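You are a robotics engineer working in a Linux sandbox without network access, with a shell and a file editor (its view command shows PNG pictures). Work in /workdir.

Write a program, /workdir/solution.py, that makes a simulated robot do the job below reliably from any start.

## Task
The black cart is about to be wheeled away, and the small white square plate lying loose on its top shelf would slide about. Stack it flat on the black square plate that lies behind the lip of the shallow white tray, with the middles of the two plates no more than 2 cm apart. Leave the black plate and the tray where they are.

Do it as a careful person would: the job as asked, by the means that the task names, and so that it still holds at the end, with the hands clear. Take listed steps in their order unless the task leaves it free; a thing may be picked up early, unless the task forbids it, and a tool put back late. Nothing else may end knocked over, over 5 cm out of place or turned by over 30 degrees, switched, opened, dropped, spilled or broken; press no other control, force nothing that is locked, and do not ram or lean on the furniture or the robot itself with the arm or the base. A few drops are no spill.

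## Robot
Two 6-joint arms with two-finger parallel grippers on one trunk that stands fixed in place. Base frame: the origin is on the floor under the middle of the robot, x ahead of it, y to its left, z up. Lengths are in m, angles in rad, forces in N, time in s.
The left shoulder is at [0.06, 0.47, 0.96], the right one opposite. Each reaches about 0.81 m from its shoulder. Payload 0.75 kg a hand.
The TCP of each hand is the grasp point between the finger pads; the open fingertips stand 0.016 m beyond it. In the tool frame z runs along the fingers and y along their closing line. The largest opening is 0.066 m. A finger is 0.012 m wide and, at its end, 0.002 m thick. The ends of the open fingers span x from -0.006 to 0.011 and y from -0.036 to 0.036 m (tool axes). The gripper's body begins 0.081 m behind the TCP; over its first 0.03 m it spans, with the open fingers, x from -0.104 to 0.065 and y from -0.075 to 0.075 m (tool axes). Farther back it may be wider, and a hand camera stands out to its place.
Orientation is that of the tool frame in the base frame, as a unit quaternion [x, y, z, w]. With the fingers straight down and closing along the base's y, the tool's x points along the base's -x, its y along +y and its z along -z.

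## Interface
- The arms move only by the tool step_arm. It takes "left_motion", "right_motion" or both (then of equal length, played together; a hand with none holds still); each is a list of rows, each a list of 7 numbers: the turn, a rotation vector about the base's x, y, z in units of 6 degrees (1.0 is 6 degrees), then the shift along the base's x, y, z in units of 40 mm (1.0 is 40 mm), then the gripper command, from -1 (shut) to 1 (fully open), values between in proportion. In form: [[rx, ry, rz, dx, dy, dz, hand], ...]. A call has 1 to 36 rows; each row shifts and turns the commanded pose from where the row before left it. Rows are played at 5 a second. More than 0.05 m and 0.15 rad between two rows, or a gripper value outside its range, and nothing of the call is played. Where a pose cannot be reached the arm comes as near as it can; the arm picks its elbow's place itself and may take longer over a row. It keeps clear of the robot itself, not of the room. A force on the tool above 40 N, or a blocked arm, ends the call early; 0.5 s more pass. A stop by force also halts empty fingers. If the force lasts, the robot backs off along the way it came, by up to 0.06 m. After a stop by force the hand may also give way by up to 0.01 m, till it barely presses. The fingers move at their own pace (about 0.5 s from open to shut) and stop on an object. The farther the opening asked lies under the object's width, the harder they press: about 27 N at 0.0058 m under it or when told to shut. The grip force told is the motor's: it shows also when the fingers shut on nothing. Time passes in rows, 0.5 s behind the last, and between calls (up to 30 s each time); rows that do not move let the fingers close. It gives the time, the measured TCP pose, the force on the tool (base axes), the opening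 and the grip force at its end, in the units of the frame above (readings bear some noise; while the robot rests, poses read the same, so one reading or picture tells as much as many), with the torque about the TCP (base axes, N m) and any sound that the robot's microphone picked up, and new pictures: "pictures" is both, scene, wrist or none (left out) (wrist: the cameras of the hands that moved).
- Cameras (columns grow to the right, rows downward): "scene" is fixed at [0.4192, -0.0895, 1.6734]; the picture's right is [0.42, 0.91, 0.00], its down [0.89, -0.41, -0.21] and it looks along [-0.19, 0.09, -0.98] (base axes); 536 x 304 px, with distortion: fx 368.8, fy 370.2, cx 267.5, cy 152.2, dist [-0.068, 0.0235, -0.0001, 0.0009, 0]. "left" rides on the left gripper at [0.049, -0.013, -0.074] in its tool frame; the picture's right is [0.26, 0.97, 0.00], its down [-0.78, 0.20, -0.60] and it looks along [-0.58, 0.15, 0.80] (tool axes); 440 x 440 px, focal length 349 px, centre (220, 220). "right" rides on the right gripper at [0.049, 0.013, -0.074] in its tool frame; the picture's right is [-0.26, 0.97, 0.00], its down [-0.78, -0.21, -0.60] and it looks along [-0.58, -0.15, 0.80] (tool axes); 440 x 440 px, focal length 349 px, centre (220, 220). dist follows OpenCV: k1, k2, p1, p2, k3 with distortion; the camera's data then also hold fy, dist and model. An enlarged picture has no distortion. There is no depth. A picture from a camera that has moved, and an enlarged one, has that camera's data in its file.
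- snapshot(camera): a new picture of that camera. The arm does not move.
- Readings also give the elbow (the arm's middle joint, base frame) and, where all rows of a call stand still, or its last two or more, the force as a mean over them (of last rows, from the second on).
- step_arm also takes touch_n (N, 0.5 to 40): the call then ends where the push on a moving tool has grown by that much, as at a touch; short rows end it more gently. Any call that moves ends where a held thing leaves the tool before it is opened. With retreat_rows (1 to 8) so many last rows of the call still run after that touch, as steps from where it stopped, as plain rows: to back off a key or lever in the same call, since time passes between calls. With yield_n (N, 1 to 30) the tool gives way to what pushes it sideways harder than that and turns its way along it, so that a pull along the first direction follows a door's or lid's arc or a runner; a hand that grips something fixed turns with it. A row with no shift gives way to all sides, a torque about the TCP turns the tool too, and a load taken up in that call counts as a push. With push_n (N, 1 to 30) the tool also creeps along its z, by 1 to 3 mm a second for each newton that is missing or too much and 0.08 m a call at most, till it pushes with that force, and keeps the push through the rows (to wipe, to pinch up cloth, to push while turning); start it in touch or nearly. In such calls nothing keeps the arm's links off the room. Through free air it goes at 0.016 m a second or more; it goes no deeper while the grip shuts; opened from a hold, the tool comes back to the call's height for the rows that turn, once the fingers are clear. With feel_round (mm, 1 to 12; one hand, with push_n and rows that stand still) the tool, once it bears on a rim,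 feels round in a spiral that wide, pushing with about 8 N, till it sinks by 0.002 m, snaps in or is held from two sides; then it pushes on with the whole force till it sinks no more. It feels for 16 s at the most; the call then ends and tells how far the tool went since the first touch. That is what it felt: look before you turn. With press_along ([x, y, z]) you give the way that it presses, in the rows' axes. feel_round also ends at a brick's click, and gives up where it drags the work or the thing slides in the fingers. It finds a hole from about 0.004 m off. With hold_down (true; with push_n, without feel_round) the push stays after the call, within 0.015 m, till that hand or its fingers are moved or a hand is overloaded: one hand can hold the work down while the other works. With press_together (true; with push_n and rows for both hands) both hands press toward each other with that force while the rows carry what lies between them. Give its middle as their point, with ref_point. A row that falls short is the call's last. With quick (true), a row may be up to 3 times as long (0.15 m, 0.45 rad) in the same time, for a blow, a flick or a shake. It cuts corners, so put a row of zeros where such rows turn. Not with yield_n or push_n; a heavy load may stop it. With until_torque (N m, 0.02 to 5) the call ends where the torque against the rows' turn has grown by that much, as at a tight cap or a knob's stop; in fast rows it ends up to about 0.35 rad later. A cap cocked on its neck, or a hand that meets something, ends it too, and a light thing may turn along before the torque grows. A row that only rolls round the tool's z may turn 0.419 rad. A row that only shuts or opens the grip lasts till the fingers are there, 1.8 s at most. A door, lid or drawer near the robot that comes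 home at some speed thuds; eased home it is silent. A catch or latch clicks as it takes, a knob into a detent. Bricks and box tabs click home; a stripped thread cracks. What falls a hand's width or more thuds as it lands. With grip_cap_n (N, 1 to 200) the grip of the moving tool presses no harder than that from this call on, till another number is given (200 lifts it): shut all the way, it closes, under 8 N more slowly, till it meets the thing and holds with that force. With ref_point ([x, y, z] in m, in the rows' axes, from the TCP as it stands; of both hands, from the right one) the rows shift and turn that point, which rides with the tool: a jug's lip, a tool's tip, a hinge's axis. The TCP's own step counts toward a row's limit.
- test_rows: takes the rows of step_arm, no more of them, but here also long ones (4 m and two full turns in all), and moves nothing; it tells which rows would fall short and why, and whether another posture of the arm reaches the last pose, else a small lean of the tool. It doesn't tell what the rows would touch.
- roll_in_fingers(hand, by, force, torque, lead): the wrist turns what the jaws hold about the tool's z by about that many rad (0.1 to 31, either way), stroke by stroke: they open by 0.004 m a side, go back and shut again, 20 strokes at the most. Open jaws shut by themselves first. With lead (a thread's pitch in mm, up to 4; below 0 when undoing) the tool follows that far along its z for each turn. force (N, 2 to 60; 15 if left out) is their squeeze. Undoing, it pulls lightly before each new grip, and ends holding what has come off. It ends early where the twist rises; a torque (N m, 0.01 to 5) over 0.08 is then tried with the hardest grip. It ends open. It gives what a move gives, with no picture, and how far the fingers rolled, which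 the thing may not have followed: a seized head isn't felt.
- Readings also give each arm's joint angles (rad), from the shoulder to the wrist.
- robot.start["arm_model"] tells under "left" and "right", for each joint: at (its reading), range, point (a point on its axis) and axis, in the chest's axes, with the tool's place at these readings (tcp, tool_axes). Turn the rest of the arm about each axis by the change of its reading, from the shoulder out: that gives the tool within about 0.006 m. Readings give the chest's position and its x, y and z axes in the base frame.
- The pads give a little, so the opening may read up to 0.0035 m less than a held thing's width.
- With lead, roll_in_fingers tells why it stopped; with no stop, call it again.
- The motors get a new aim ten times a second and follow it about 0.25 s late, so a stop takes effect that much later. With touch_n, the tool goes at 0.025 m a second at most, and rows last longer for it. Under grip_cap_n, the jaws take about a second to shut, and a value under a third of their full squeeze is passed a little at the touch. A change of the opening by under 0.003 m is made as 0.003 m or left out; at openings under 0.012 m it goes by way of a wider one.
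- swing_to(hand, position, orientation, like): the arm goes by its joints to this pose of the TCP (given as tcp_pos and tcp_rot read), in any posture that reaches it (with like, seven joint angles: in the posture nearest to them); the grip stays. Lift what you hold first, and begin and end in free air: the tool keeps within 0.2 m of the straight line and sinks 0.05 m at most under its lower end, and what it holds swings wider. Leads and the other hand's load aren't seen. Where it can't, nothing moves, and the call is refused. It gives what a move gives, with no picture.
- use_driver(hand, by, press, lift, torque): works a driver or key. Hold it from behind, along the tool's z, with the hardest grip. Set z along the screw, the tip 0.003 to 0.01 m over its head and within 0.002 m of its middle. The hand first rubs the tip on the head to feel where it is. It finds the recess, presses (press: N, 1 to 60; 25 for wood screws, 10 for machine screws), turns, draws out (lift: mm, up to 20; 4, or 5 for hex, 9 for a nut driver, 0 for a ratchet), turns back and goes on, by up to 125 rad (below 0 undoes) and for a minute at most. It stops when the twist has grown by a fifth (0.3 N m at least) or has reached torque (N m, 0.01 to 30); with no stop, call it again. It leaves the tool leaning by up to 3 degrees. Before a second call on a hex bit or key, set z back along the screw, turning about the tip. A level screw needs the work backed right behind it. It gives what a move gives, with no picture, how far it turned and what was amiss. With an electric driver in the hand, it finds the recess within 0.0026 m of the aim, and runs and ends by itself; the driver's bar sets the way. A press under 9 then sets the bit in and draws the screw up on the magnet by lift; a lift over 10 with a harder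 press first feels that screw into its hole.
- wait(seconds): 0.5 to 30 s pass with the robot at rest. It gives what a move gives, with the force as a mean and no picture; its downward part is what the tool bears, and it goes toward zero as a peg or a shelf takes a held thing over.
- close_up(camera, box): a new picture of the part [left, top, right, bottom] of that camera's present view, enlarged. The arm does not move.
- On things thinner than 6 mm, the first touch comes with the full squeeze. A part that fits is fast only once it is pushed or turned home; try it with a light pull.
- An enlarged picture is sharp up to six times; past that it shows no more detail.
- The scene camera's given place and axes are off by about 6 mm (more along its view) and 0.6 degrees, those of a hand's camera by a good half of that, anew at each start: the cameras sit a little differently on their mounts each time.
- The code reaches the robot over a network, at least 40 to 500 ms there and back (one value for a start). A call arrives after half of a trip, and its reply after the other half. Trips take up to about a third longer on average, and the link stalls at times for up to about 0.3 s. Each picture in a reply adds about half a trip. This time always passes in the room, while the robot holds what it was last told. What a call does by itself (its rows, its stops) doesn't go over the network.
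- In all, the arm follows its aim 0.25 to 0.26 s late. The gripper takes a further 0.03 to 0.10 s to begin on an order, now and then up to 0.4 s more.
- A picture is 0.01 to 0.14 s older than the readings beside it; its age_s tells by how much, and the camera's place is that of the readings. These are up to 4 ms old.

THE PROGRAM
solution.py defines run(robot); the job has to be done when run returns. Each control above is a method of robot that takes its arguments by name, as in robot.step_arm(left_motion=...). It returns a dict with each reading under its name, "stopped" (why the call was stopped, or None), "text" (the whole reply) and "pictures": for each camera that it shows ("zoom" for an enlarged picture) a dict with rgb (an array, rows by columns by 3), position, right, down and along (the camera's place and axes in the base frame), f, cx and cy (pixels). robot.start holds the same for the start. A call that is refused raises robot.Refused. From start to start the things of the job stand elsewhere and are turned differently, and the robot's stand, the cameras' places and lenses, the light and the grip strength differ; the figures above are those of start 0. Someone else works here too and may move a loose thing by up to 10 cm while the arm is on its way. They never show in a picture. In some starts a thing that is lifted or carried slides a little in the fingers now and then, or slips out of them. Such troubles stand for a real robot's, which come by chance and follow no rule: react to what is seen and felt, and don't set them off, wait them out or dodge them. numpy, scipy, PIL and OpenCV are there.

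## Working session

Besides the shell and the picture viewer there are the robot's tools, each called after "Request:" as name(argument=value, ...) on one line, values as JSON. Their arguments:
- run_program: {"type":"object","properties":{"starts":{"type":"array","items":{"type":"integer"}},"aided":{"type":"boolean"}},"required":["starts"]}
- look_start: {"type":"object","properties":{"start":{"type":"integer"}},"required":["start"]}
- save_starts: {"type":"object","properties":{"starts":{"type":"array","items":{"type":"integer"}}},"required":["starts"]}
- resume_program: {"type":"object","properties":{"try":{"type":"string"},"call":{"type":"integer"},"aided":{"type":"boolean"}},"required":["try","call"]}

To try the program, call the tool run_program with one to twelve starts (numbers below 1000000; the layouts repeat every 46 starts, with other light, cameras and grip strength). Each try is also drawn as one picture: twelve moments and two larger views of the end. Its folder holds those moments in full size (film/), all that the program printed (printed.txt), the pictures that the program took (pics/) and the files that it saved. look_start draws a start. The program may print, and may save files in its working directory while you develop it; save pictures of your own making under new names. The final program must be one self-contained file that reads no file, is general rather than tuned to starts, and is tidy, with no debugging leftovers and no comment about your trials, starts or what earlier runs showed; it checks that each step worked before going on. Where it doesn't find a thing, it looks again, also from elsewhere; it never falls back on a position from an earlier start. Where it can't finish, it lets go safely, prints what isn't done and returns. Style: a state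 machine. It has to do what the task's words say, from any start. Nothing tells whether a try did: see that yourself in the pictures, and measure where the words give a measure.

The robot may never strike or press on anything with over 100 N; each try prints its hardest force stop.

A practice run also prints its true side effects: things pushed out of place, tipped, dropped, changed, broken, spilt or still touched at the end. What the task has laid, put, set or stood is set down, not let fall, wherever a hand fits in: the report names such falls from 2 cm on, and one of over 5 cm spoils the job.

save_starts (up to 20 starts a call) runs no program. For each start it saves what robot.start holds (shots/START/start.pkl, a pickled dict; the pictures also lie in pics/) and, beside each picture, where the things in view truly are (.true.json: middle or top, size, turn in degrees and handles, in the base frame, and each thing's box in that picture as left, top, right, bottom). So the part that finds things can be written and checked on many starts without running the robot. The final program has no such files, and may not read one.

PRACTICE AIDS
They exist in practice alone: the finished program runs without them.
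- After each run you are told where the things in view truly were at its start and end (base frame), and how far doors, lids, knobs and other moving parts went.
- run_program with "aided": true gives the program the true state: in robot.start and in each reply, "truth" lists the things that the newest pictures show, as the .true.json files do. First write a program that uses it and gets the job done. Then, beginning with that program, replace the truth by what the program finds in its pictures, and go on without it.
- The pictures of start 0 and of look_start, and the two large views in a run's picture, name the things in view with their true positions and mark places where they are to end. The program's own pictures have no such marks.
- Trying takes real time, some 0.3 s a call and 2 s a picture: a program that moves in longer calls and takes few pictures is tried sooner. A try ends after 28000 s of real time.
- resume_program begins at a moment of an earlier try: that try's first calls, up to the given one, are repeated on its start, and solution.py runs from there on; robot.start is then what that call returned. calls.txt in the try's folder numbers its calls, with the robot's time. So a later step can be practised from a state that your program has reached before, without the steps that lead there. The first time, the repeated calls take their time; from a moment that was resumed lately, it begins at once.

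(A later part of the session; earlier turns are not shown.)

View /workdir/dev/sc0.png

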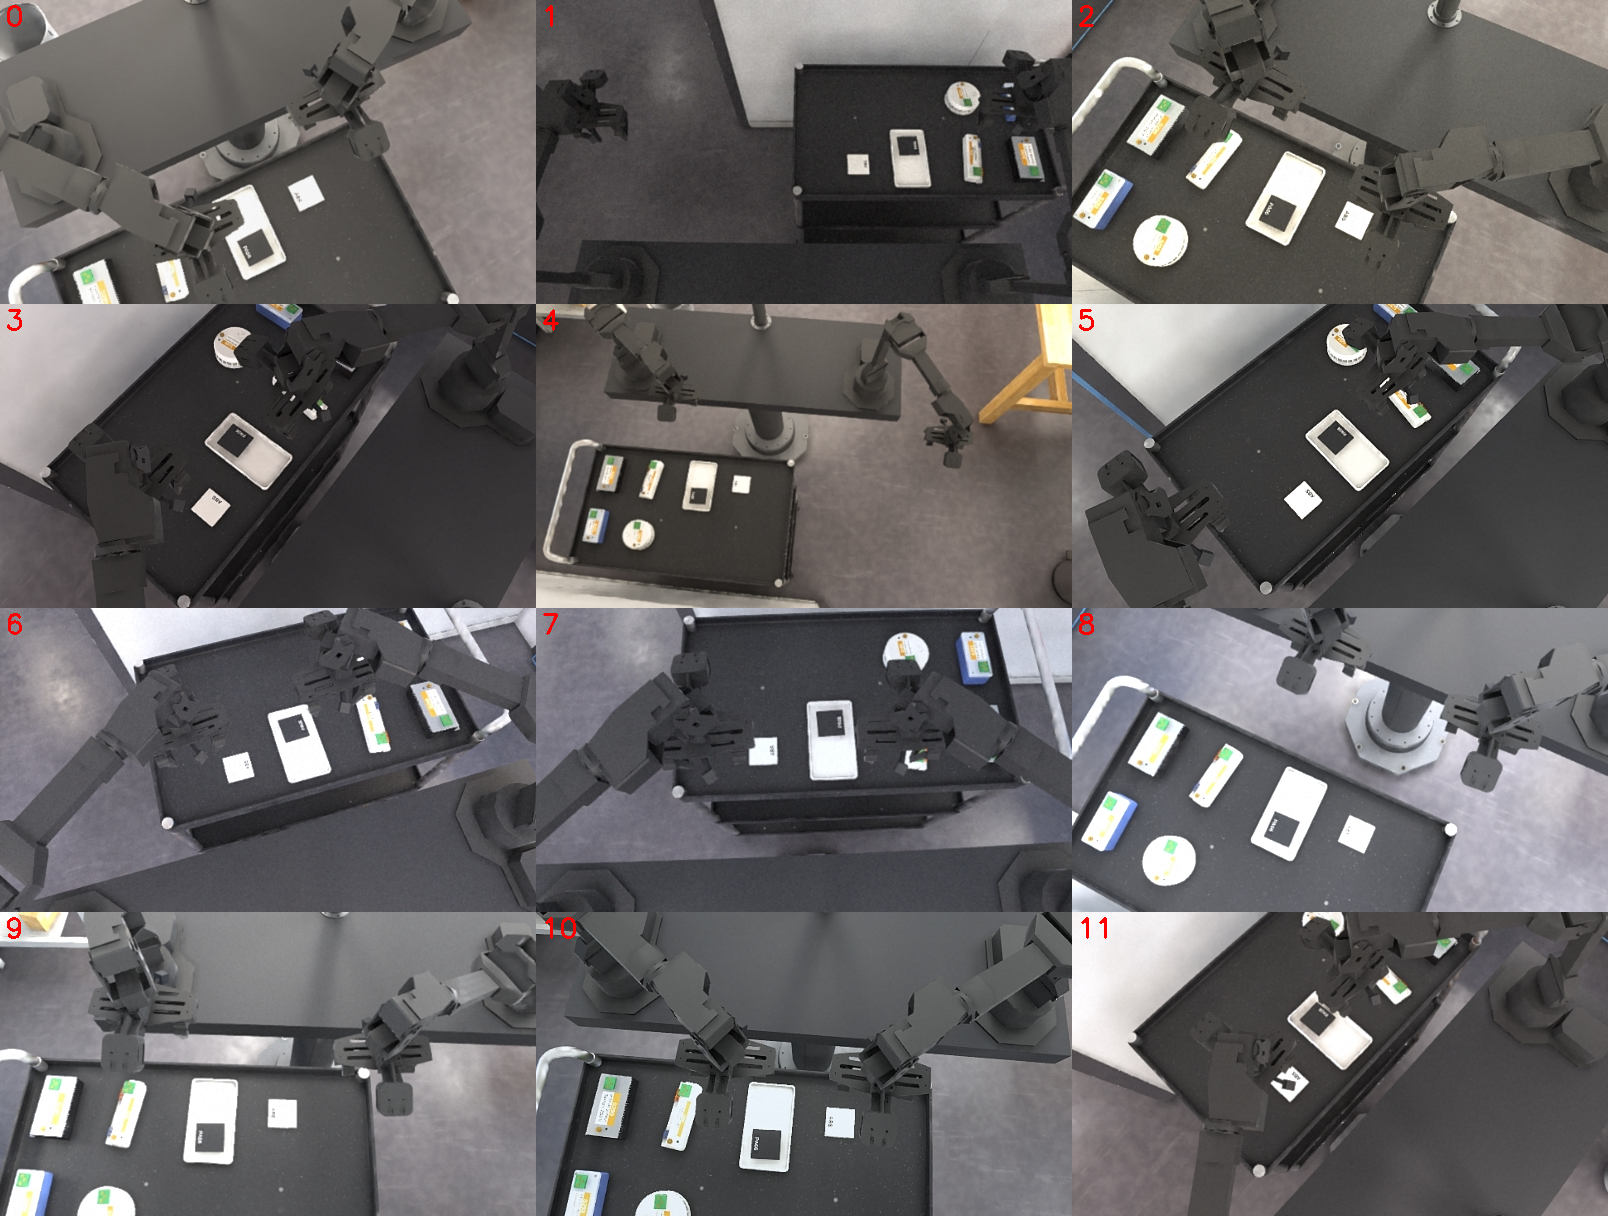

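Request:
save_starts(starts=[36,37,38,39,40,41,42,43,44,45,46,47,1000,1001,54321,999999])

```text
shots/36: start.pkl, pics/000_scene.true.json, pics/000_right.true.json, pics/000_left.true.json
shots/37: start.pkl, pics/000_scene.true.json, pics/000_right.true.json, pics/000_left.true.json
shots/38: start.pkl, pics/000_scene.true.json, pics/000_right.true.json, pics/000_left.true.json
shots/39: start.pkl, pics/000_scene.true.json, pics/000_right.true.json, pics/000_left.true.json
shots/40: start.pkl, pics/000_scene.true.json, pics/000_right.true.json, pics/000_left.true.json
shots/41: start.pkl, pics/000_scene.true.json, pics/000_right.true.json, pics/000_left.true.json
shots/42: start.pkl, pics/000_scene.true.json, pics/000_right.true.json, pics/000_left.true.json
shots/43: start.pkl, pics/000_scene.true.json, pics/000_right.true.json, pics/000_left.true.json
shots/44: start.pkl, pics/000_scene.true.json, pics/000_right.true.json, pics/000_left.true.json
shots/45: start.pkl, pics/000_scene.true.json, pics/000_right.true.json, pics/000_left.true.json
shots/46: start.pkl, pics/000_scene.true.json, pics/000_right.true.json, pics/000_left.true.json
shots/47: start.pkl, pics/000_scene.true.json, pics/000_right.true.json, pics/000_left.true.json
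shots/1000: start.pkl, pics/000_scene.true.json, pics/000_right.true.json, pics/000_left.true.json
shots/1001: start.pkl, pics/000_scene.true.json, pics/000_right.true.json, pics/000_left.true.json
shots/54321: start.pkl, pics/000_scene.true.json, pics/000_right.true.json, pics/000_left.true.json
shots/999999: start.pkl, pics/000_scene.true.json, pics/000_right.true.json, pics/000_left.true.json
```

```bash
cd /workdir; cat > dev/lst.py <<'E'
import json,pickle,glob,numpy as np,os
for i in sorted(int(x) for x in os.listdir('shots')):
    th={}
    for c in ['scene','left','right']:
        for t in json.load(open(f'shots/{i}/pics/000_{c}.true.json'))['things']:
            th[(t['name'],tuple(t['centre']))]=t
    sp=[t for k,t in th.items() if k[0]=='plastic specimen']
    w,b=sp[0],sp[1]
    d=lambda t,s: round(float(np.hypot(t['centre'][0]-.06,t['centre'][1]-s*.47)),2)
    print(i,w['centre'],w['yaw'],b['centre'],'L',d(w,1),d(b,1),'R',d(w,-1),d(b,-1))
E
python3 dev/lst.py
python3 -c "
import pickle,numpy as np,cv2
ims=[]
for i in [1,4,8,13,6,7]:
    s=pickle.load(open(f'shots/{i}/start.pkl','rb'))
    for c in ['left','right']:
        im=s['pictures'][c]['rgb'][:,:,::-1].copy(); cv2.putText(im,str(i)+c,(5,25),0,0.9,(0,0,255),2); ims.append(im)
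        print(s['pictures'][c]['f'],end=' ')
cv2.imwrite(f'dev/w.png',np.vstack([np.hstack(ims[j*4:j*4+4]) for j in range(3)]))
"
```

```text
0 [0.383, 0.02, 0.853] 0.0 [0.441, -0.13, 0.857] L 0.55 0.71 R 0.59 0.51
1 [0.4, -0.166, 0.853] 0.0 [0.458, -0.316, 0.857] L 0.72 0.88 R 0.46 0.43
2 [0.374, 0.02, 0.853] 0.0 [0.432, -0.13, 0.857] L 0.55 0.71 R 0.58 0.5
3 [0.35, 0.145, 0.853] 0.0 [0.408, -0.005, 0.857] L 0.44 0.59 R 0.68 0.58
4 [0.511, 0.02, 0.853] 0.0 [0.569, -0.13, 0.857] L 0.64 0.79 R 0.67 0.61
5 [0.35, 0.208, 0.853] 0.0 [0.408, 0.058, 0.857] L 0.39 0.54 R 0.74 0.63
6 [0.339, 0.07, 0.853] 0.0 [0.397, -0.08, 0.857] L 0.49 0.65 R 0.61 0.52
7 [0.4, 0.104, 0.853] 0.0 [0.458, -0.046, 0.857] L 0.5 0.65 R 0.67 0.58
8 [0.564, 0.02, 0.853] 0.0 [0.622, -0.13, 0.857] L 0.68 0.82 R 0.7 0.66
9 [0.4, -0.134, 0.853] 0.0 [0.458, -0.284, 0.857] L 0.69 0.85 R 0.48 0.44
10 [0.376, 0.07, 0.853] 0.0 [0.434, -0.08, 0.857] L 0.51 0.67 R 0.63 0.54
11 [0.347, 0.07, 0.853] 0.0 [0.405, -0.08, 0.857] L 0.49 0.65 R 0.61 0.52
12 [0.3, 0.039, 0.853] 0.0 [0.358, -0.111, 0.857] L 0.49 0.65 R 0.56 0.47
13 [0.522, 0.02, 0.853] 0.0 [0.58, -0.13, 0.857] L 0.64 0.79 R 0.67 0.62
14 [0.35, 0.073, 0.853] 0.0 [0.408, -0.077, 0.857] L 0.49 0.65 R 0.62 0.52
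15 [0.513, -0.03, 0.853] 0.0 [0.571, -0.18, 0.857] L 0.67 0.83 R 0.63 0.59
16 [0.481, 0.02, 0.853] 0.0 [0.539, -0.13, 0.857] L 0.62 0.77 R 0.65 0.59
17 [0.4, 0.024, 0.853] 0.0 [0.458, -0.126, 0.857] L 0.56 0.72 R 0.6 0.53
18 [0.342, 0.07, 0.853] 0.0 [0.4, -0.08, 0.857] L 0.49 0.65 R 0.61 0.52
19 [0.366, 0.07, 0.853] 0.0 [0.424, -0.08, 0.857] L 0.5 0.66 R 0.62 0.53
20 [0.4, -0.104, 0.853] 0.0 [0.458, -0.254, 0.857] L 0.67 0.83 R 0.5 0.45
21 [0.533, 0.07, 0.853] 0.0 [0.591, -0.08, 0.857] L 0.62 0.76 R 0.72 0.66
22 [0.4, 0.234, 0.853] 0.0 [0.458, 0.084, 0.857] L 0.41 0.55 R 0.78 0.68
23 [0.297, 0.02, 0.853] 0.0 [0.355, -0.13, 0.857] L 0.51 0.67 R 0.54 0.45
24 [0.35, 0.175, 0.853] 0.0 [0.408, 0.025, 0.857] L 0.41 0.56 R 0.71 0.61
25 [0.493, 0.02, 0.853] 0.0 [0.551, -0.13, 0.857] L 0.62 0.78 R 0.65 0.6
26 [0.439, 0.02, 0.853] 0.0 [0.497, -0.13, 0.857] L 0.59 0.74 R 0.62 0.55
27 [0.35, -0.013, 0.853] 0.0 [0.408, -0.163, 0.857] L 0.56 0.72 R 0.54 0.46
28 [0.345, 0.07, 0.853] 0.0 [0.403, -0.08, 0.857] L 0.49 0.65 R 0.61 0.52
29 [0.396, 0.02, 0.853] 0.0 [0.454, -0.13, 0.857] L 0.56 0.72 R 0.59 0.52
30 [0.4, 0.22, 0.853] 0.0 [0.458, 0.07, 0.857] L 0.42 0.56 R 0.77 0.67
31 [0.35, 0.029, 0.853] 0.0 [0.408, -0.121, 0.857] L 0.53 0.69 R 0.58 0.49
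32 [0.35, -0.033, 0.853] 0.0 [0.408, -0.183, 0.857] L 0.58 0.74 R 0.52 0.45
33 [0.569, 0.07, 0.853] 0.0 [0.627, -0.08, 0.857] L 0.65 0.79 R 0.74 0.69
34 [0.35, 0.072, 0.853] 0.0 [0.408, -0.078, 0.857] L 0.49 0.65 R 0.61 0.52
35 [0.354, 0.07, 0.853] 0.0 [0.412, -0.08, 0.857] L 0.5 0.65 R 0.61 0.53
36 [0.4, 0.047, 0.853] 0.0 [0.458, -0.103, 0.857] L 0.54 0.7 R 0.62 0.54
37 [0.503, 0.07, 0.853] 0.0 [0.561, -0.08, 0.857] L 0.6 0.74 R 0.7 0.63
38 [0.508, 0.07, 0.853] 0.0 [0.566, -0.08, 0.857] L 0.6 0.75 R 0.7 0.64
39 [0.473, 0.02, 0.853] 0.0 [0.531, -0.13, 0.857] L 0.61 0.76 R 0.64 0.58
40 [0.35, -0.015, 0.853] 0.0 [0.408, -0.165, 0.857] L 0.57 0.72 R 0.54 0.46
41 [0.35, 0.066, 0.853] 0.0 [0.408, -0.084, 0.857] L 0.5 0.65 R 0.61 0.52
42 [0.323, -0.03, 0.853] 0.0 [0.381, -0.18, 0.857] L 0.56 0.72 R 0.51 0.43
43 [0.35, -0.015, 0.853] 0.0 [0.408, -0.165, 0.857] L 0.57 0.72 R 0.54 0.46
44 [0.35, 0.066, 0.853] 0.0 [0.408, -0.084, 0.857] L 0.5 0.65 R 0.61 0.52
45 [0.323, -0.03, 0.853] 0.0 [0.381, -0.18, 0.857] L 0.56 0.72 R 0.51 0.43
46 [0.383, 0.02, 0.853] 0.0 [0.441, -0.13, 0.857] L 0.55 0.71 R 0.59 0.51
47 [0.4, -0.166, 0.853] 0.0 [0.458, -0.316, 0.857] L 0.72 0.88 R 0.46 0.43
1000 [0.35, 0.072, 0.853] 0.0 [0.408, -0.078, 0.857] L 0.49 0.65 R 0.61 0.52
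1001 [0.354, 0.07, 0.853] 0.0 [0.412, -0.08, 0.857] L 0.5 0.65 R 0.61 0.53
54321 [0.35, 0.066, 0.853] 0.0 [0.408, -0.084, 0.857] L 0.5 0.65 R 0.61 0.52
999999 [0.35, 0.208, 0.853] 0.0 [0.408, 0.058, 0.857] L 0.39 0.54 R 0.74 0.63
349.0 349.0 349.0 349.0 349.0 349.0 349.0 349.0 349.0 349.0 349.0 349.0 
```

View /workdir/dev/w.png

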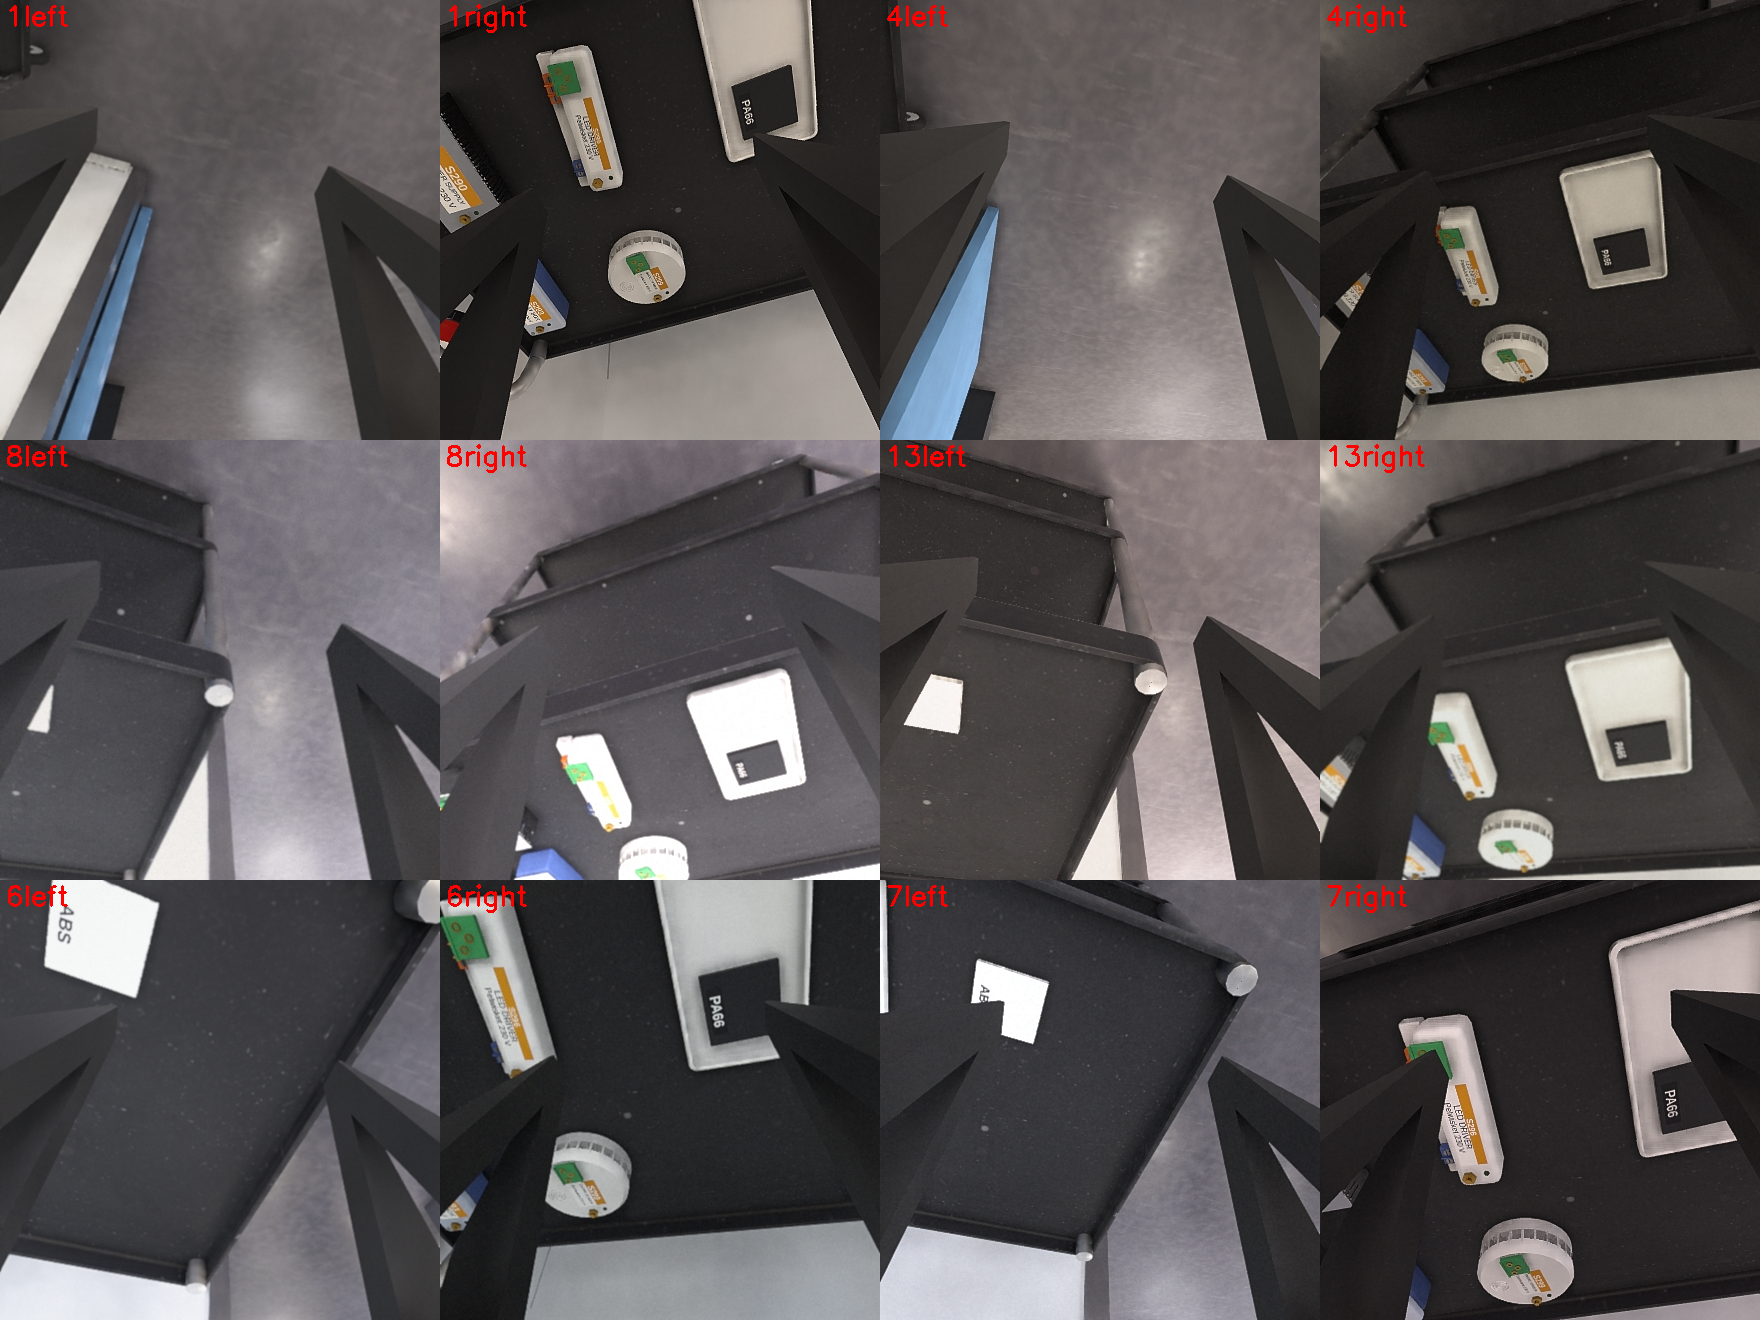

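```bash
cd /workdir; cat > dev/explib.py <<'E'
import numpy as np, pickle
from scipy.spatial.transform import Rotation as Rot
np.set_printoptions(precision=4,suppress=True,linewidth=200)
DOWN=np.diag([-1.,1,-1])
def ori(yaw,lean): return Rot.from_euler('z',yaw,degrees=True).as_matrix()@Rot.from_euler('y',-lean,degrees=True).as_matrix()@DOWN
LOG=[]
def rv(R): return Rot.from_matrix(R).as_rotvec()
class A:
    def __init__(s,robot,h):
        s.r=robot;s.h=h;s.take(robot.start,'start');s.cp=s.p.copy();s.cR=s.R.copy();s.g=1
    def take(s,o,tag):
        s.o=o;s.p=np.array(o[s.h+'_tcp_pos']);s.R=Rot.from_quat(o[s.h+'_tcp_rot']).as_matrix()
        if tag!='start':
            LOG.append((tag,s.h,s.cp.copy(),s.cR.copy(),o))
            print(tag,s.h,'t',o['clock'],'cmd',s.cp,'err mm',np.round((s.p-s.cp)*1e3,1),'rot',np.round(np.degrees(rv(s.R@s.cR.T)),1),'F',o[s.h+'_contact_force'],'w',o[s.h+'_width'],o[s.h+'_gripper_force'],o['stopped'])
    def go(s,p=None,R=None,g=None,n=None,hold=0,tag='go',**k):
        p=s.cp if p is None else np.array(p,float);R=s.cR if R is None else R
        if g is not None:s.g=g
        d=p-s.cp;w=rv(R@s.cR.T)
        m=max(1,int(np.ceil(max(np.linalg.norm(d)/.03,np.linalg.norm(w)/.12))),n or 1)
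        rows=[[*(w/m/np.radians(6)),*(d/m/.04),s.g]]*m+[[0]*6+[s.g]]*hold
        o=s.r.step_arm(**{s.h+'_motion':[[float(x) for x in r] for r in rows]},**k)
        s.cp=p.copy();s.cR=R.copy();s.take(o,tag);return o
    def zoom(s,box,cam=None,tag='zoom'):
        o=s.r.close_up(camera=cam or s.h,box=box);LOG.append((tag,s.h,s.cp.copy(),s.cR.copy(),o));return o
def save(): pickle.dump(LOG,open('log.pkl','wb'))
E
cat dev/explib.py > solution.py; cat >> solution.py <<'E'
def run(robot):
    L=A(robot,'left');a=A(robot,'right')
    try:
        a.go(tag='zero');a.go(tag='zero');o=a.go(tag='zero');print(o['text'])
        o=L.go([.33,.45,1.08],pictures='both')
        o=a.zoom([200,160,340,300],cam='scene');print(o['text'],{k:(v if k!='rgb' else v.shape) for k,v in o['pictures']['zoom'].items()})
        L.zoom([50,70,170,190]);L.zoom([280,130,400,250])
        for g in [.5,0,-.5,-1]: L.go(g=g,hold=3,pictures='wrist')
        a.go([.36,-.13,.93],ori(0,0),pictures='wrist')
        a.go([.36,.02,.95],ori(0,20),pictures='wrist')
        a.go(tag='zero');a.go(tag='zero')
        for ax in range(3):
            for sg in [1]*5+[-1]*7:
                d=np.zeros(3);d[ax]=.002*sg
                a.go(a.cp+d,tag='ax%d'%ax)
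        a.go([.37,.02,.91],ori(0,20),pictures='both')
        o=robot.test_rows(right_motion=[[0,0,0,3,0,0,1]]);print(o)
    finally: save()
E
```

```text
(no output)
```

Request:
run_program(starts=[0], aided=true)

```text
start 0: the program ran to its end; ended at 53 s after 53 calls; force stops 0; side effects: none; picture: runs/005_start0/film.png
truly, at the start (base frame, m): plastic specimen middle [0.383, 0.02, 0.853], turned 0.0 degrees; plastic specimen middle [0.441, -0.13, 0.857], turned 2.0 degrees; specimen tray middle [0.403, -0.13, 0.856], turned 0.0 degrees; led driver middle [0.398, -0.314, 0.869], turned -8.0 degrees; smoke sensor middle [0.6, -0.316, 0.872], turned 3.0 degrees; power supply middle [0.393, -0.47, 0.871], turned -2.0 degrees; relay box middle [0.586, -0.48, 0.875], turned 0.0 degrees
truly, at the end (base frame, m): plastic specimen middle [0.383, 0.02, 0.853], turned 0.0 degrees; plastic specimen middle [0.441, -0.13, 0.857], turned 2.0 degrees; specimen tray middle [0.403, -0.13, 0.856], turned 0.0 degrees; led driver middle [0.398, -0.314, 0.869], turned -8.0 degrees
] F [-2.6, -5.0, -9.1] w 0.066 0.1 None
ax2 right t 44.8 cmd [0.356 0.016 0.958] err mm [ -2.9  -1.2 -24.4] rot [-2.4  0.7  0.5] F [-2.7, -2.6, -8.6] w 0.066 0.2 None
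ax2 right t 45.7 cmd [0.356 0.016 0.96 ] err mm [ -3.   -1.7 -24.2] rot [-2.3  0.7  0.4] F [-1.3, -1.3, -8.8] w 0.066 0.0 None
ax2 right t 46.6 cmd [0.356 0.016 0.958] err mm [ -3.   -1.5 -21.8] rot [-2.2  0.7  0.4] F [-1.3, 0.7, -6.5] w 0.066 0.2 None
ax2 right t 47.5 cmd [0.356 0.016 0.956] err mm [ -2.9  -1.3 -19.8] rot [-2.2  0.5  0.4] F [2.4, 6.0, -3.9] w 0.066 0.1 None
ax2 right t 48.3 cmd [0.356 0.016 0.954] err mm [ -2.5   0.2 -17.9] rot [-1.7  0.4  0.6] F [11.7, 28.3, 2.2] w 0.066 0.1 None
ax2 right t 49.2 cmd [0.356 0.016 0.952] err mm [ -2.3   0.7 -16. ] rot [-1.6  0.4  0.8] F [11.2, 26.6, 2.8] w 0.066 0.1 None
ax2 right t 50.1 cmd [0.356 0.016 0.95 ] err mm [ -2.6   0.3 -16.7] rot [-1.7  0.4  0.6] F [11.3, 26.8, 3.4] w 0.066 0.0 None
ax2 right t 51.0 cmd [0.356 0.016 0.948] err mm [ -2.4   0.8 -15.4] rot [-1.6  0.4  0.6] F [10.6, 23.9, 2.2] w 0.066 0.1 None
ax2 right t 51.9 cmd [0.356 0.016 0.946] err mm [ -2.8   0.  -16.8] rot [-1.7  0.5  0.6] F [9.8, 26.1, 2.0] w 0.066 0.0 None
go right t 53.0 cmd [0.37 0.02 0.91] err mm [-2.3  0.   4.1] rot [ 0.2 -0.4  0.6] F [3.3, 5.8, 5.5] w 0.066 0.1 None
{'stopped': None, 'text': 'right hand would fall short: row 1 (row 1: the arm is stretched; short by 0.029 m and 0.0 rad; no clear posture reaches the last pose from here; it does with the tool turned by [0.489, 0.0, 0.192] rad about the base axes)', 'right hand would fall short': 'row 1 (row 1: the arm is stretched; short by 0.029 m and 0.0 rad; no clear posture reaches the last pose from here; it does with the tool turned by [0.489, 0.0, 0.192] rad about the base axes)', 'truth': [{'name': 'plastic specimen', 'centre': [0.383, 0.02, 0.853], 'size': [0.06, 0.06, 0.006], 'yaw': 0.0, 'tilt': 0, 'foot_top_z': [0.85, 0.856]}, {'name': 'plastic specimen', 'centre': [0.441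, -0.13, 0.857], 'size': [0.06, 0.06, 0.006], 'yaw': 2.0, 'tilt': 0, 'foot_top_z': [0.854, 0.86]}, {'name': 'specimen tray', 'centre': [0.403, -0.13, 0.856], 'size': [0.18, 0.1, 0.012], 'yaw': 0.0, 'tilt': 0, 'foot_top_z': [0.85, 0.862]}, {'name': 'led driver', 'centre': [0.398, -0.314, 0.869], 'size': [0.14, 0.05, 0.039], 'yaw': -8.0, 'tilt': 0, 'foot_top_z': [0.85, 0.889]}, {'name': 'smoke sensor', 'centre': [0.6, -0.316, 0.872], 'size': [0.1, 0.1, 0.045], 'yaw': 3.0, 'tilt': 0, 'foot_top_z': [0.85, 0.895]}], 'pictures': {}}
```

```bash
cd /workdir; ls runs/005_start0 runs/005_start0/pics; cut -c1-260 runs/005_start0/printed.txt | head -100
```

```text
runs/005_start0:
calls.txt
film
film.png
log.pkl
pics
printed.txt
solution.py

runs/005_start0/pics:
000_left.json
000_left.png
000_right.json
000_right.png
000_scene.json
000_scene.png
004_left.json
004_left.png
004_scene.json
004_scene.png
005_zoom.json
005_zoom.png
006_zoom.json
006_zoom.png
007_zoom.json
007_zoom.png
008_left.json
008_left.png
009_left.json
009_left.png
010_left.json
010_left.png
012_left.json
012_left.png
013_right.json
013_right.png
014_right.json
014_right.png
060_right.json
060_right.png
060_scene.json
060_scene.png
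zero right t 0.8 cmd [ 0.3711 -0.1919  1.0129] err mm [0. 0. 0.] rot [0. 0. 0.] F [-2.0, -2.9, -3.2] w 0.066 0.1 None
zero right t 1.8 cmd [ 0.3711 -0.1919  1.0129] err mm [0. 0. 0.] rot [0. 0. 0.] F [-3.5, -3.3, -3.1] w 0.066 0.0 None
zero right t 2.6 cmd [ 0.3711 -0.1919  1.0129] err mm [0. 0. 0.] rot [0. 0. 0.] F [-3.2, -2.4, -2.4] w 0.066 0.1 None
clock: 2.6
left_tcp_pos: [0.2771, 0.0862, 1.0542]
left_tcp_rot: [0.0, 1.0, 0.006, -0.003]
left_contact_force: [-4.4, 9.1, -7.3]
left_mean force: [-4.74, 9.42, -6.92]
left_moment: [-0.41, -0.09, -0.04]
left_width: 0.066
left_gripper_force: 0.0
left_joint angles: [1.056, 0.297, 0.0, 1.192, 0.0, 1.667, 1.056]
left_elbow: [0.131, 0.344, 1.2299]
right_tcp_pos: [0.3711, -0.1919, 1.0129]
right_tcp_rot: [-0.001, 1.0, -0.005, -0.006]
right_contact_force: [-3.2, -2.4, -2.4]
right_mean force: [-2.83, -3.01, -2.32]
right_moment: [0.18, -0.13, 0.01]
right_width: 0.066
right_gripper_force: 0.1
right_joint angles: [0.73, 0.213, 0.0, 1.45, 0.0, 1.494, 0.726]
right_elbow: [0.1511, -0.3891, 1.241]
right joints allow a turn about the tool's z of: [2.269, -3.665]
chest position: [-0.0002, 0.0001, 0.9601]
chest axes: [[1.0, 0.0, 0.0], [0.0, 1.0, 0.0], [0.0, 0.0, 1.0]]
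go left t 6.1 cmd [0.33 0.45 1.08] err mm [1.8 0.4 0.1] rot [-0.7  0.8  0. ] F [5.1, -1.8, -2.7] w 0.066 0.0 None
2.16 times; it has an f, cx and cy of its own {'position': array([ 0.4192, -0.0895,  1.6734]), 'right': array([0.4203, 0.9074, 0.    ]), 'down': array([ 0.8862, -0.4105, -0.2148]), 'along': array([-0.1949,  0.0903, -0.9767]), 'f': 798.4, 'cx': 262.6, 'cy': -16
go left t 8.7 cmd [0.33 0.45 1.08] err mm [1.7 0.5 0.4] rot [-0.9  0.8  0. ] F [8.9, -0.3, -0.4] w 0.0499 0.0 None
go left t 10.7 cmd [0.33 0.45 1.08] err mm [1.6 0.5 0.6] rot [-0.9  0.8  0. ] F [8.9, 0.0, 0.5] w 0.033 0.0 None
go left t 12.4 cmd [0.33 0.45 1.08] err mm [0.8 0.2 0.5] rot [-0.8  0.9 -0.1] F [4.4, -1.6, -2.3] w 0.0169 0.1 None
go left t 14.2 cmd [0.33 0.45 1.08] err mm [0.8 0.2 0.5] rot [-0.8  0.9 -0.1] F [5.0, -1.3, -2.4] w 0.0 21.2 None
go right t 15.8 cmd [ 0.36 -0.13  0.93] err mm [-0.3 -0.6  6.7] rot [ 0.5 -0.5  0. ] F [3.0, 2.2, 6.5] w 0.066 0.0 None
go right t 17.8 cmd [0.36 0.02 0.95] err mm [-0.7 -2.4 -1.2] rot [-0.4 -0.   0.5] F [-10.1, -23.5, -4.6] w 0.066 0.1 None
zero right t 18.9 cmd [0.36 0.02 0.95] err mm [-0.6 -2.5 -1. ] rot [-0.4 -0.1  0.4] F [-6.3, -15.0, -2.0] w 0.066 0.1 None
zero right t 19.8 cmd [0.36 0.02 0.95] err mm [-0.6 -2.5 -1. ] rot [-0.4 -0.1  0.4] F [-7.3, -14.8, -1.6] w 0.066 0.0 None
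ax0 right t 20.7 cmd [0.362 0.02  0.95 ] err mm [-2.4 -1.9 -1.3] rot [-0.4 -0.2  0.5] F [-12.0, -26.3, -4.7] w 0.066 0.0 None
ax0 right t 21.6 cmd [0.364 0.02  0.95 ] err mm [-3.1 -1.4 -0.8] rot [-0.2 -0.3  0.4] F [-11.9, -24.6, -4.9] w 0.066 0.0 None
ax0 right t 22.5 cmd [0.366 0.02  0.95 ] err mm [-2.7 -1.5 -1.5] rot [-0.3 -0.3  0.4] F [-13.5, -24.6, -5.0] w 0.066 0.1 None
ax0 right t 23.5 cmd [0.368 0.02  0.95 ] err mm [-2.6 -1.  -1.7] rot [-0.2 -0.3  0.4] F [-13.3, -25.9, -5.6] w 0.066 0.0 None
ax0 right t 24.4 cmd [0.37 0.02 0.95] err mm [-2.8 -1.  -1.6] rot [-0.3 -0.4  0.4] F [-12.5, -25.7, -4.9] w 0.066 0.1 None
ax0 right t 25.3 cmd [0.368 0.02  0.95 ] err mm [-0.8 -1.1 -1.6] rot [-0.3 -0.3  0.4] F [-9.5, -18.8, -4.4] w 0.066 0.1 None
ax0 right t 26.1 cmd [0.366 0.02  0.95 ] err mm [ 1.2 -1.2 -1.6] rot [-0.3 -0.3  0.4] F [3.0, 4.1, 3.8] w 0.066 0.2 None
ax0 right t 27.0 cmd [0.364 0.02  0.95 ] err mm [ 0.8 -0.4 -3. ] rot [-0.4 -0.3  0.4] F [6.6, 13.3, 5.2] w 0.066 0.1 None
ax0 right t 27.9 cmd [0.362 0.02  0.95 ] err mm [ 0.1 -0.7 -6.2] rot [-0.8 -0.   0.4] F [8.8, 15.1, 4.5] w 0.066 0.1 None
ax0 right t 28.8 cmd [0.36 0.02 0.95] err mm [ 0.4 -0.1 -7.4] rot [-0.9 -0.   0.4] F [9.1, 17.4, 4.9] w 0.066 0.0 None
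ax0 right t 29.7 cmd [0.358 0.02  0.95 ] err mm [  0.7  -0.8 -11.1] rot [-1.1  0.2  0.4] F [10.4, 20.3, 3.9] w 0.066 0.0 None
ax0 right t 30.5 cmd [0.356 0.02  0.95 ] err mm [  0.7  -0.2 -12.1] rot [-1.1  0.2  0.5] F [10.1, 21.6, 3.5] w 0.066 0.1 None
ax1 right t 31.4 cmd [0.356 0.022 0.95 ] err mm [ -0.3  -2.2 -12.7] rot [-1.4  0.2  0.5] F [-3.7, -10.2, -5.4] w 0.066 0.0 None
ax1 right t 32.3 cmd [0.356 0.024 0.95 ] err mm [-1.  -2.3 -8.2] rot [-0.9  0.1  0.4] F [-8.2, -20.2, -6.1] w 0.066 0.0 None
ax1 right t 33.2 cmd [0.356 0.026 0.95 ] err mm [-0.7 -2.5 -3.1] rot [-0.5 -0.2  0.3] F [-10.2, -24.5, -6.4] w 0.066 0.0 None
ax1 right t 34.0 cmd [0.356 0.028 0.95 ] err mm [-0.1 -2.6 -1.6] rot [-0.3 -0.1  0.3] F [-12.6, -27.4, -5.8] w 0.066 0.0 None
ax1 right t 34.9 cmd [0.356 0.03  0.95 ] err mm [-0.3 -2.  -0.8] rot [-0.2 -0.3  0.2] F [-12.1, -27.7, -5.8] w 0.066 0.1 None
ax1 right t 35.8 cmd [0.356 0.028 0.95 ] err mm [-0.2  0.3 -1.1] rot [-0.2 -0.3  0.2] F [5.3, 11.6, 5.4] w 0.066 0.0 None
ax1 right t 36.6 cmd [0.356 0.026 0.95 ] err mm [-1.4  0.2 -7.7] rot [-0.9 -0.   0.4] F [8.3, 18.0, 4.3] w 0.066 0.1 None
ax1 right t 37.5 cmd [0.356 0.024 0.95 ] err mm [ -1.8   1.  -11.4] rot [-1.3  0.2  0.6] F [10.0, 22.4, 4.2] w 0.066 0.0 None
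ax1 right t 38.4 cmd [0.356 0.022 0.95 ] err mm [ -1.9   0.9 -17.5] rot [-1.7  0.4  0.6] F [12.0, 27.7, 3.0] w 0.066 0.0 None
ax1 right t 39.3 cmd [0.356 0.02  0.95 ] err mm [ -2.2   0.6 -19. ] rot [-1.9  0.5  0.6] F [12.5, 27.9, 1.5] w 0.066 0.0 None
ax1 right t 40.4 cmd [0.356 0.018 0.95 ] err mm [ -2.4  -0.1 -19.1] rot [-1.9  0.5  0.6] F [12.9, 28.8, 2.5] w 0.066 0.1 None
ax1 right t 41.3 cmd [0.356 0.016 0.95 ] err mm [ -2.2   0.9 -19. ] rot [-1.9  0.5  0.6] F [12.7, 28.7, 2.3] w 0.066 0.0 None
ax2 right t 42.2 cmd [0.356 0.016 0.952] err mm [ -2.6   0.  -21. ] rot [-2.   0.5  0.6] F [5.6, 9.1, -5.0] w 0.066 0.1 None
ax2 right t 43.1 cmd [0.356 0.016 0.954] err mm [ -3.1  -0.8 -23.1] rot [-2.3  0.7  0.5] F [-2.5, -3.0, -8.3] w 0.066 0.2 None
ax2 right t 44.0 cmd [0.356 0.016 0.956] err mm [ -2.7  -0.7 -22.9] rot [-2.2  0.7  0.4] F [-2.6, -5.0, -9.1] w 0.066 0.1 None
ax2 right t 44.8 cmd [0.356 0.016 0.958] err mm [ -2.9  -1.2 -24.4] rot [-2.4  0.7  0.5] F [-2.7, -2.6, -8.6] w 0.066 0.2 None
ax2 right t 45.7 cmd [0.356 0.016 0.96 ] err mm [ -3.   -1.7 -24.2] rot [-2.3  0.7  0.4] F [-1.3, -1.3, -8.8] w 0.066 0.0 None
ax2 right t 46.6 cmd [0.356 0.016 0.958] err mm [ -3.   -1.5 -21.8] rot [-2.2  0.7  0.4] F [-1.3, 0.7, -6.5] w 0.066 0.2 None
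ax2 right t 47.5 cmd [0.356 0.016 0.956] err mm [ -2.9  -1.3 -19.8] rot [-2.2  0.5  0.4] F [2.4, 6.0, -3.9] w 0.066 0.1 None
ax2 right t 48.3 cmd [0.356 0.016 0.954] err mm [ -2.5   0.2 -17.9] rot [-1.7  0.4  0.6] F [11.7, 28.3, 2.2] w 0.066 0.1 None
ax2 right t 49.2 cmd [0.356 0.016 0.952] err mm [ -2.3   0.7 -16. ] rot [-1.6  0.4  0.8] F [11.2, 26.6, 2.8] w 0.066 0.1 None
ax2 right t 50.1 cmd [0.356 0.016 0.95 ] err mm [ -2.6   0.3 -16.7] rot [-1.7  0.4  0.6] F [11.3, 26.8, 3.4] w 0.066 0.0 None
ax2 right t 51.0 cmd [0.356 0.016 0.948] err mm [ -2.4   0.8 -15.4] rot [-1.6  0.4  0.6] F [10.6, 23.9, 2.2] w 0.066 0.1 None
ax2 right t 51.9 cmd [0.356 0.016 0.946] err mm [ -2.8   0.  -16.8] rot [-1.7  0.5  0.6] F [9.8, 26.1, 2.0] w 0.066 0.0 None
go right t 53.0 cmd [0.37 0.02 0.91] err mm [-2.3  0.   4.1] rot [ 0.2 -0.4  0.6] F [3.3, 5.8, 5.5] w 0.066 0.1 None
{'stopped': None, 'text': 'right hand would fall short: row 1 (row 1: the arm is stretched; short by 0.029 m and 0.0 rad; no clear posture reaches the last pose from here; it does with the tool turned by [0.489, 0.0, 0.192] rad about the base axes)', 'right ha
```

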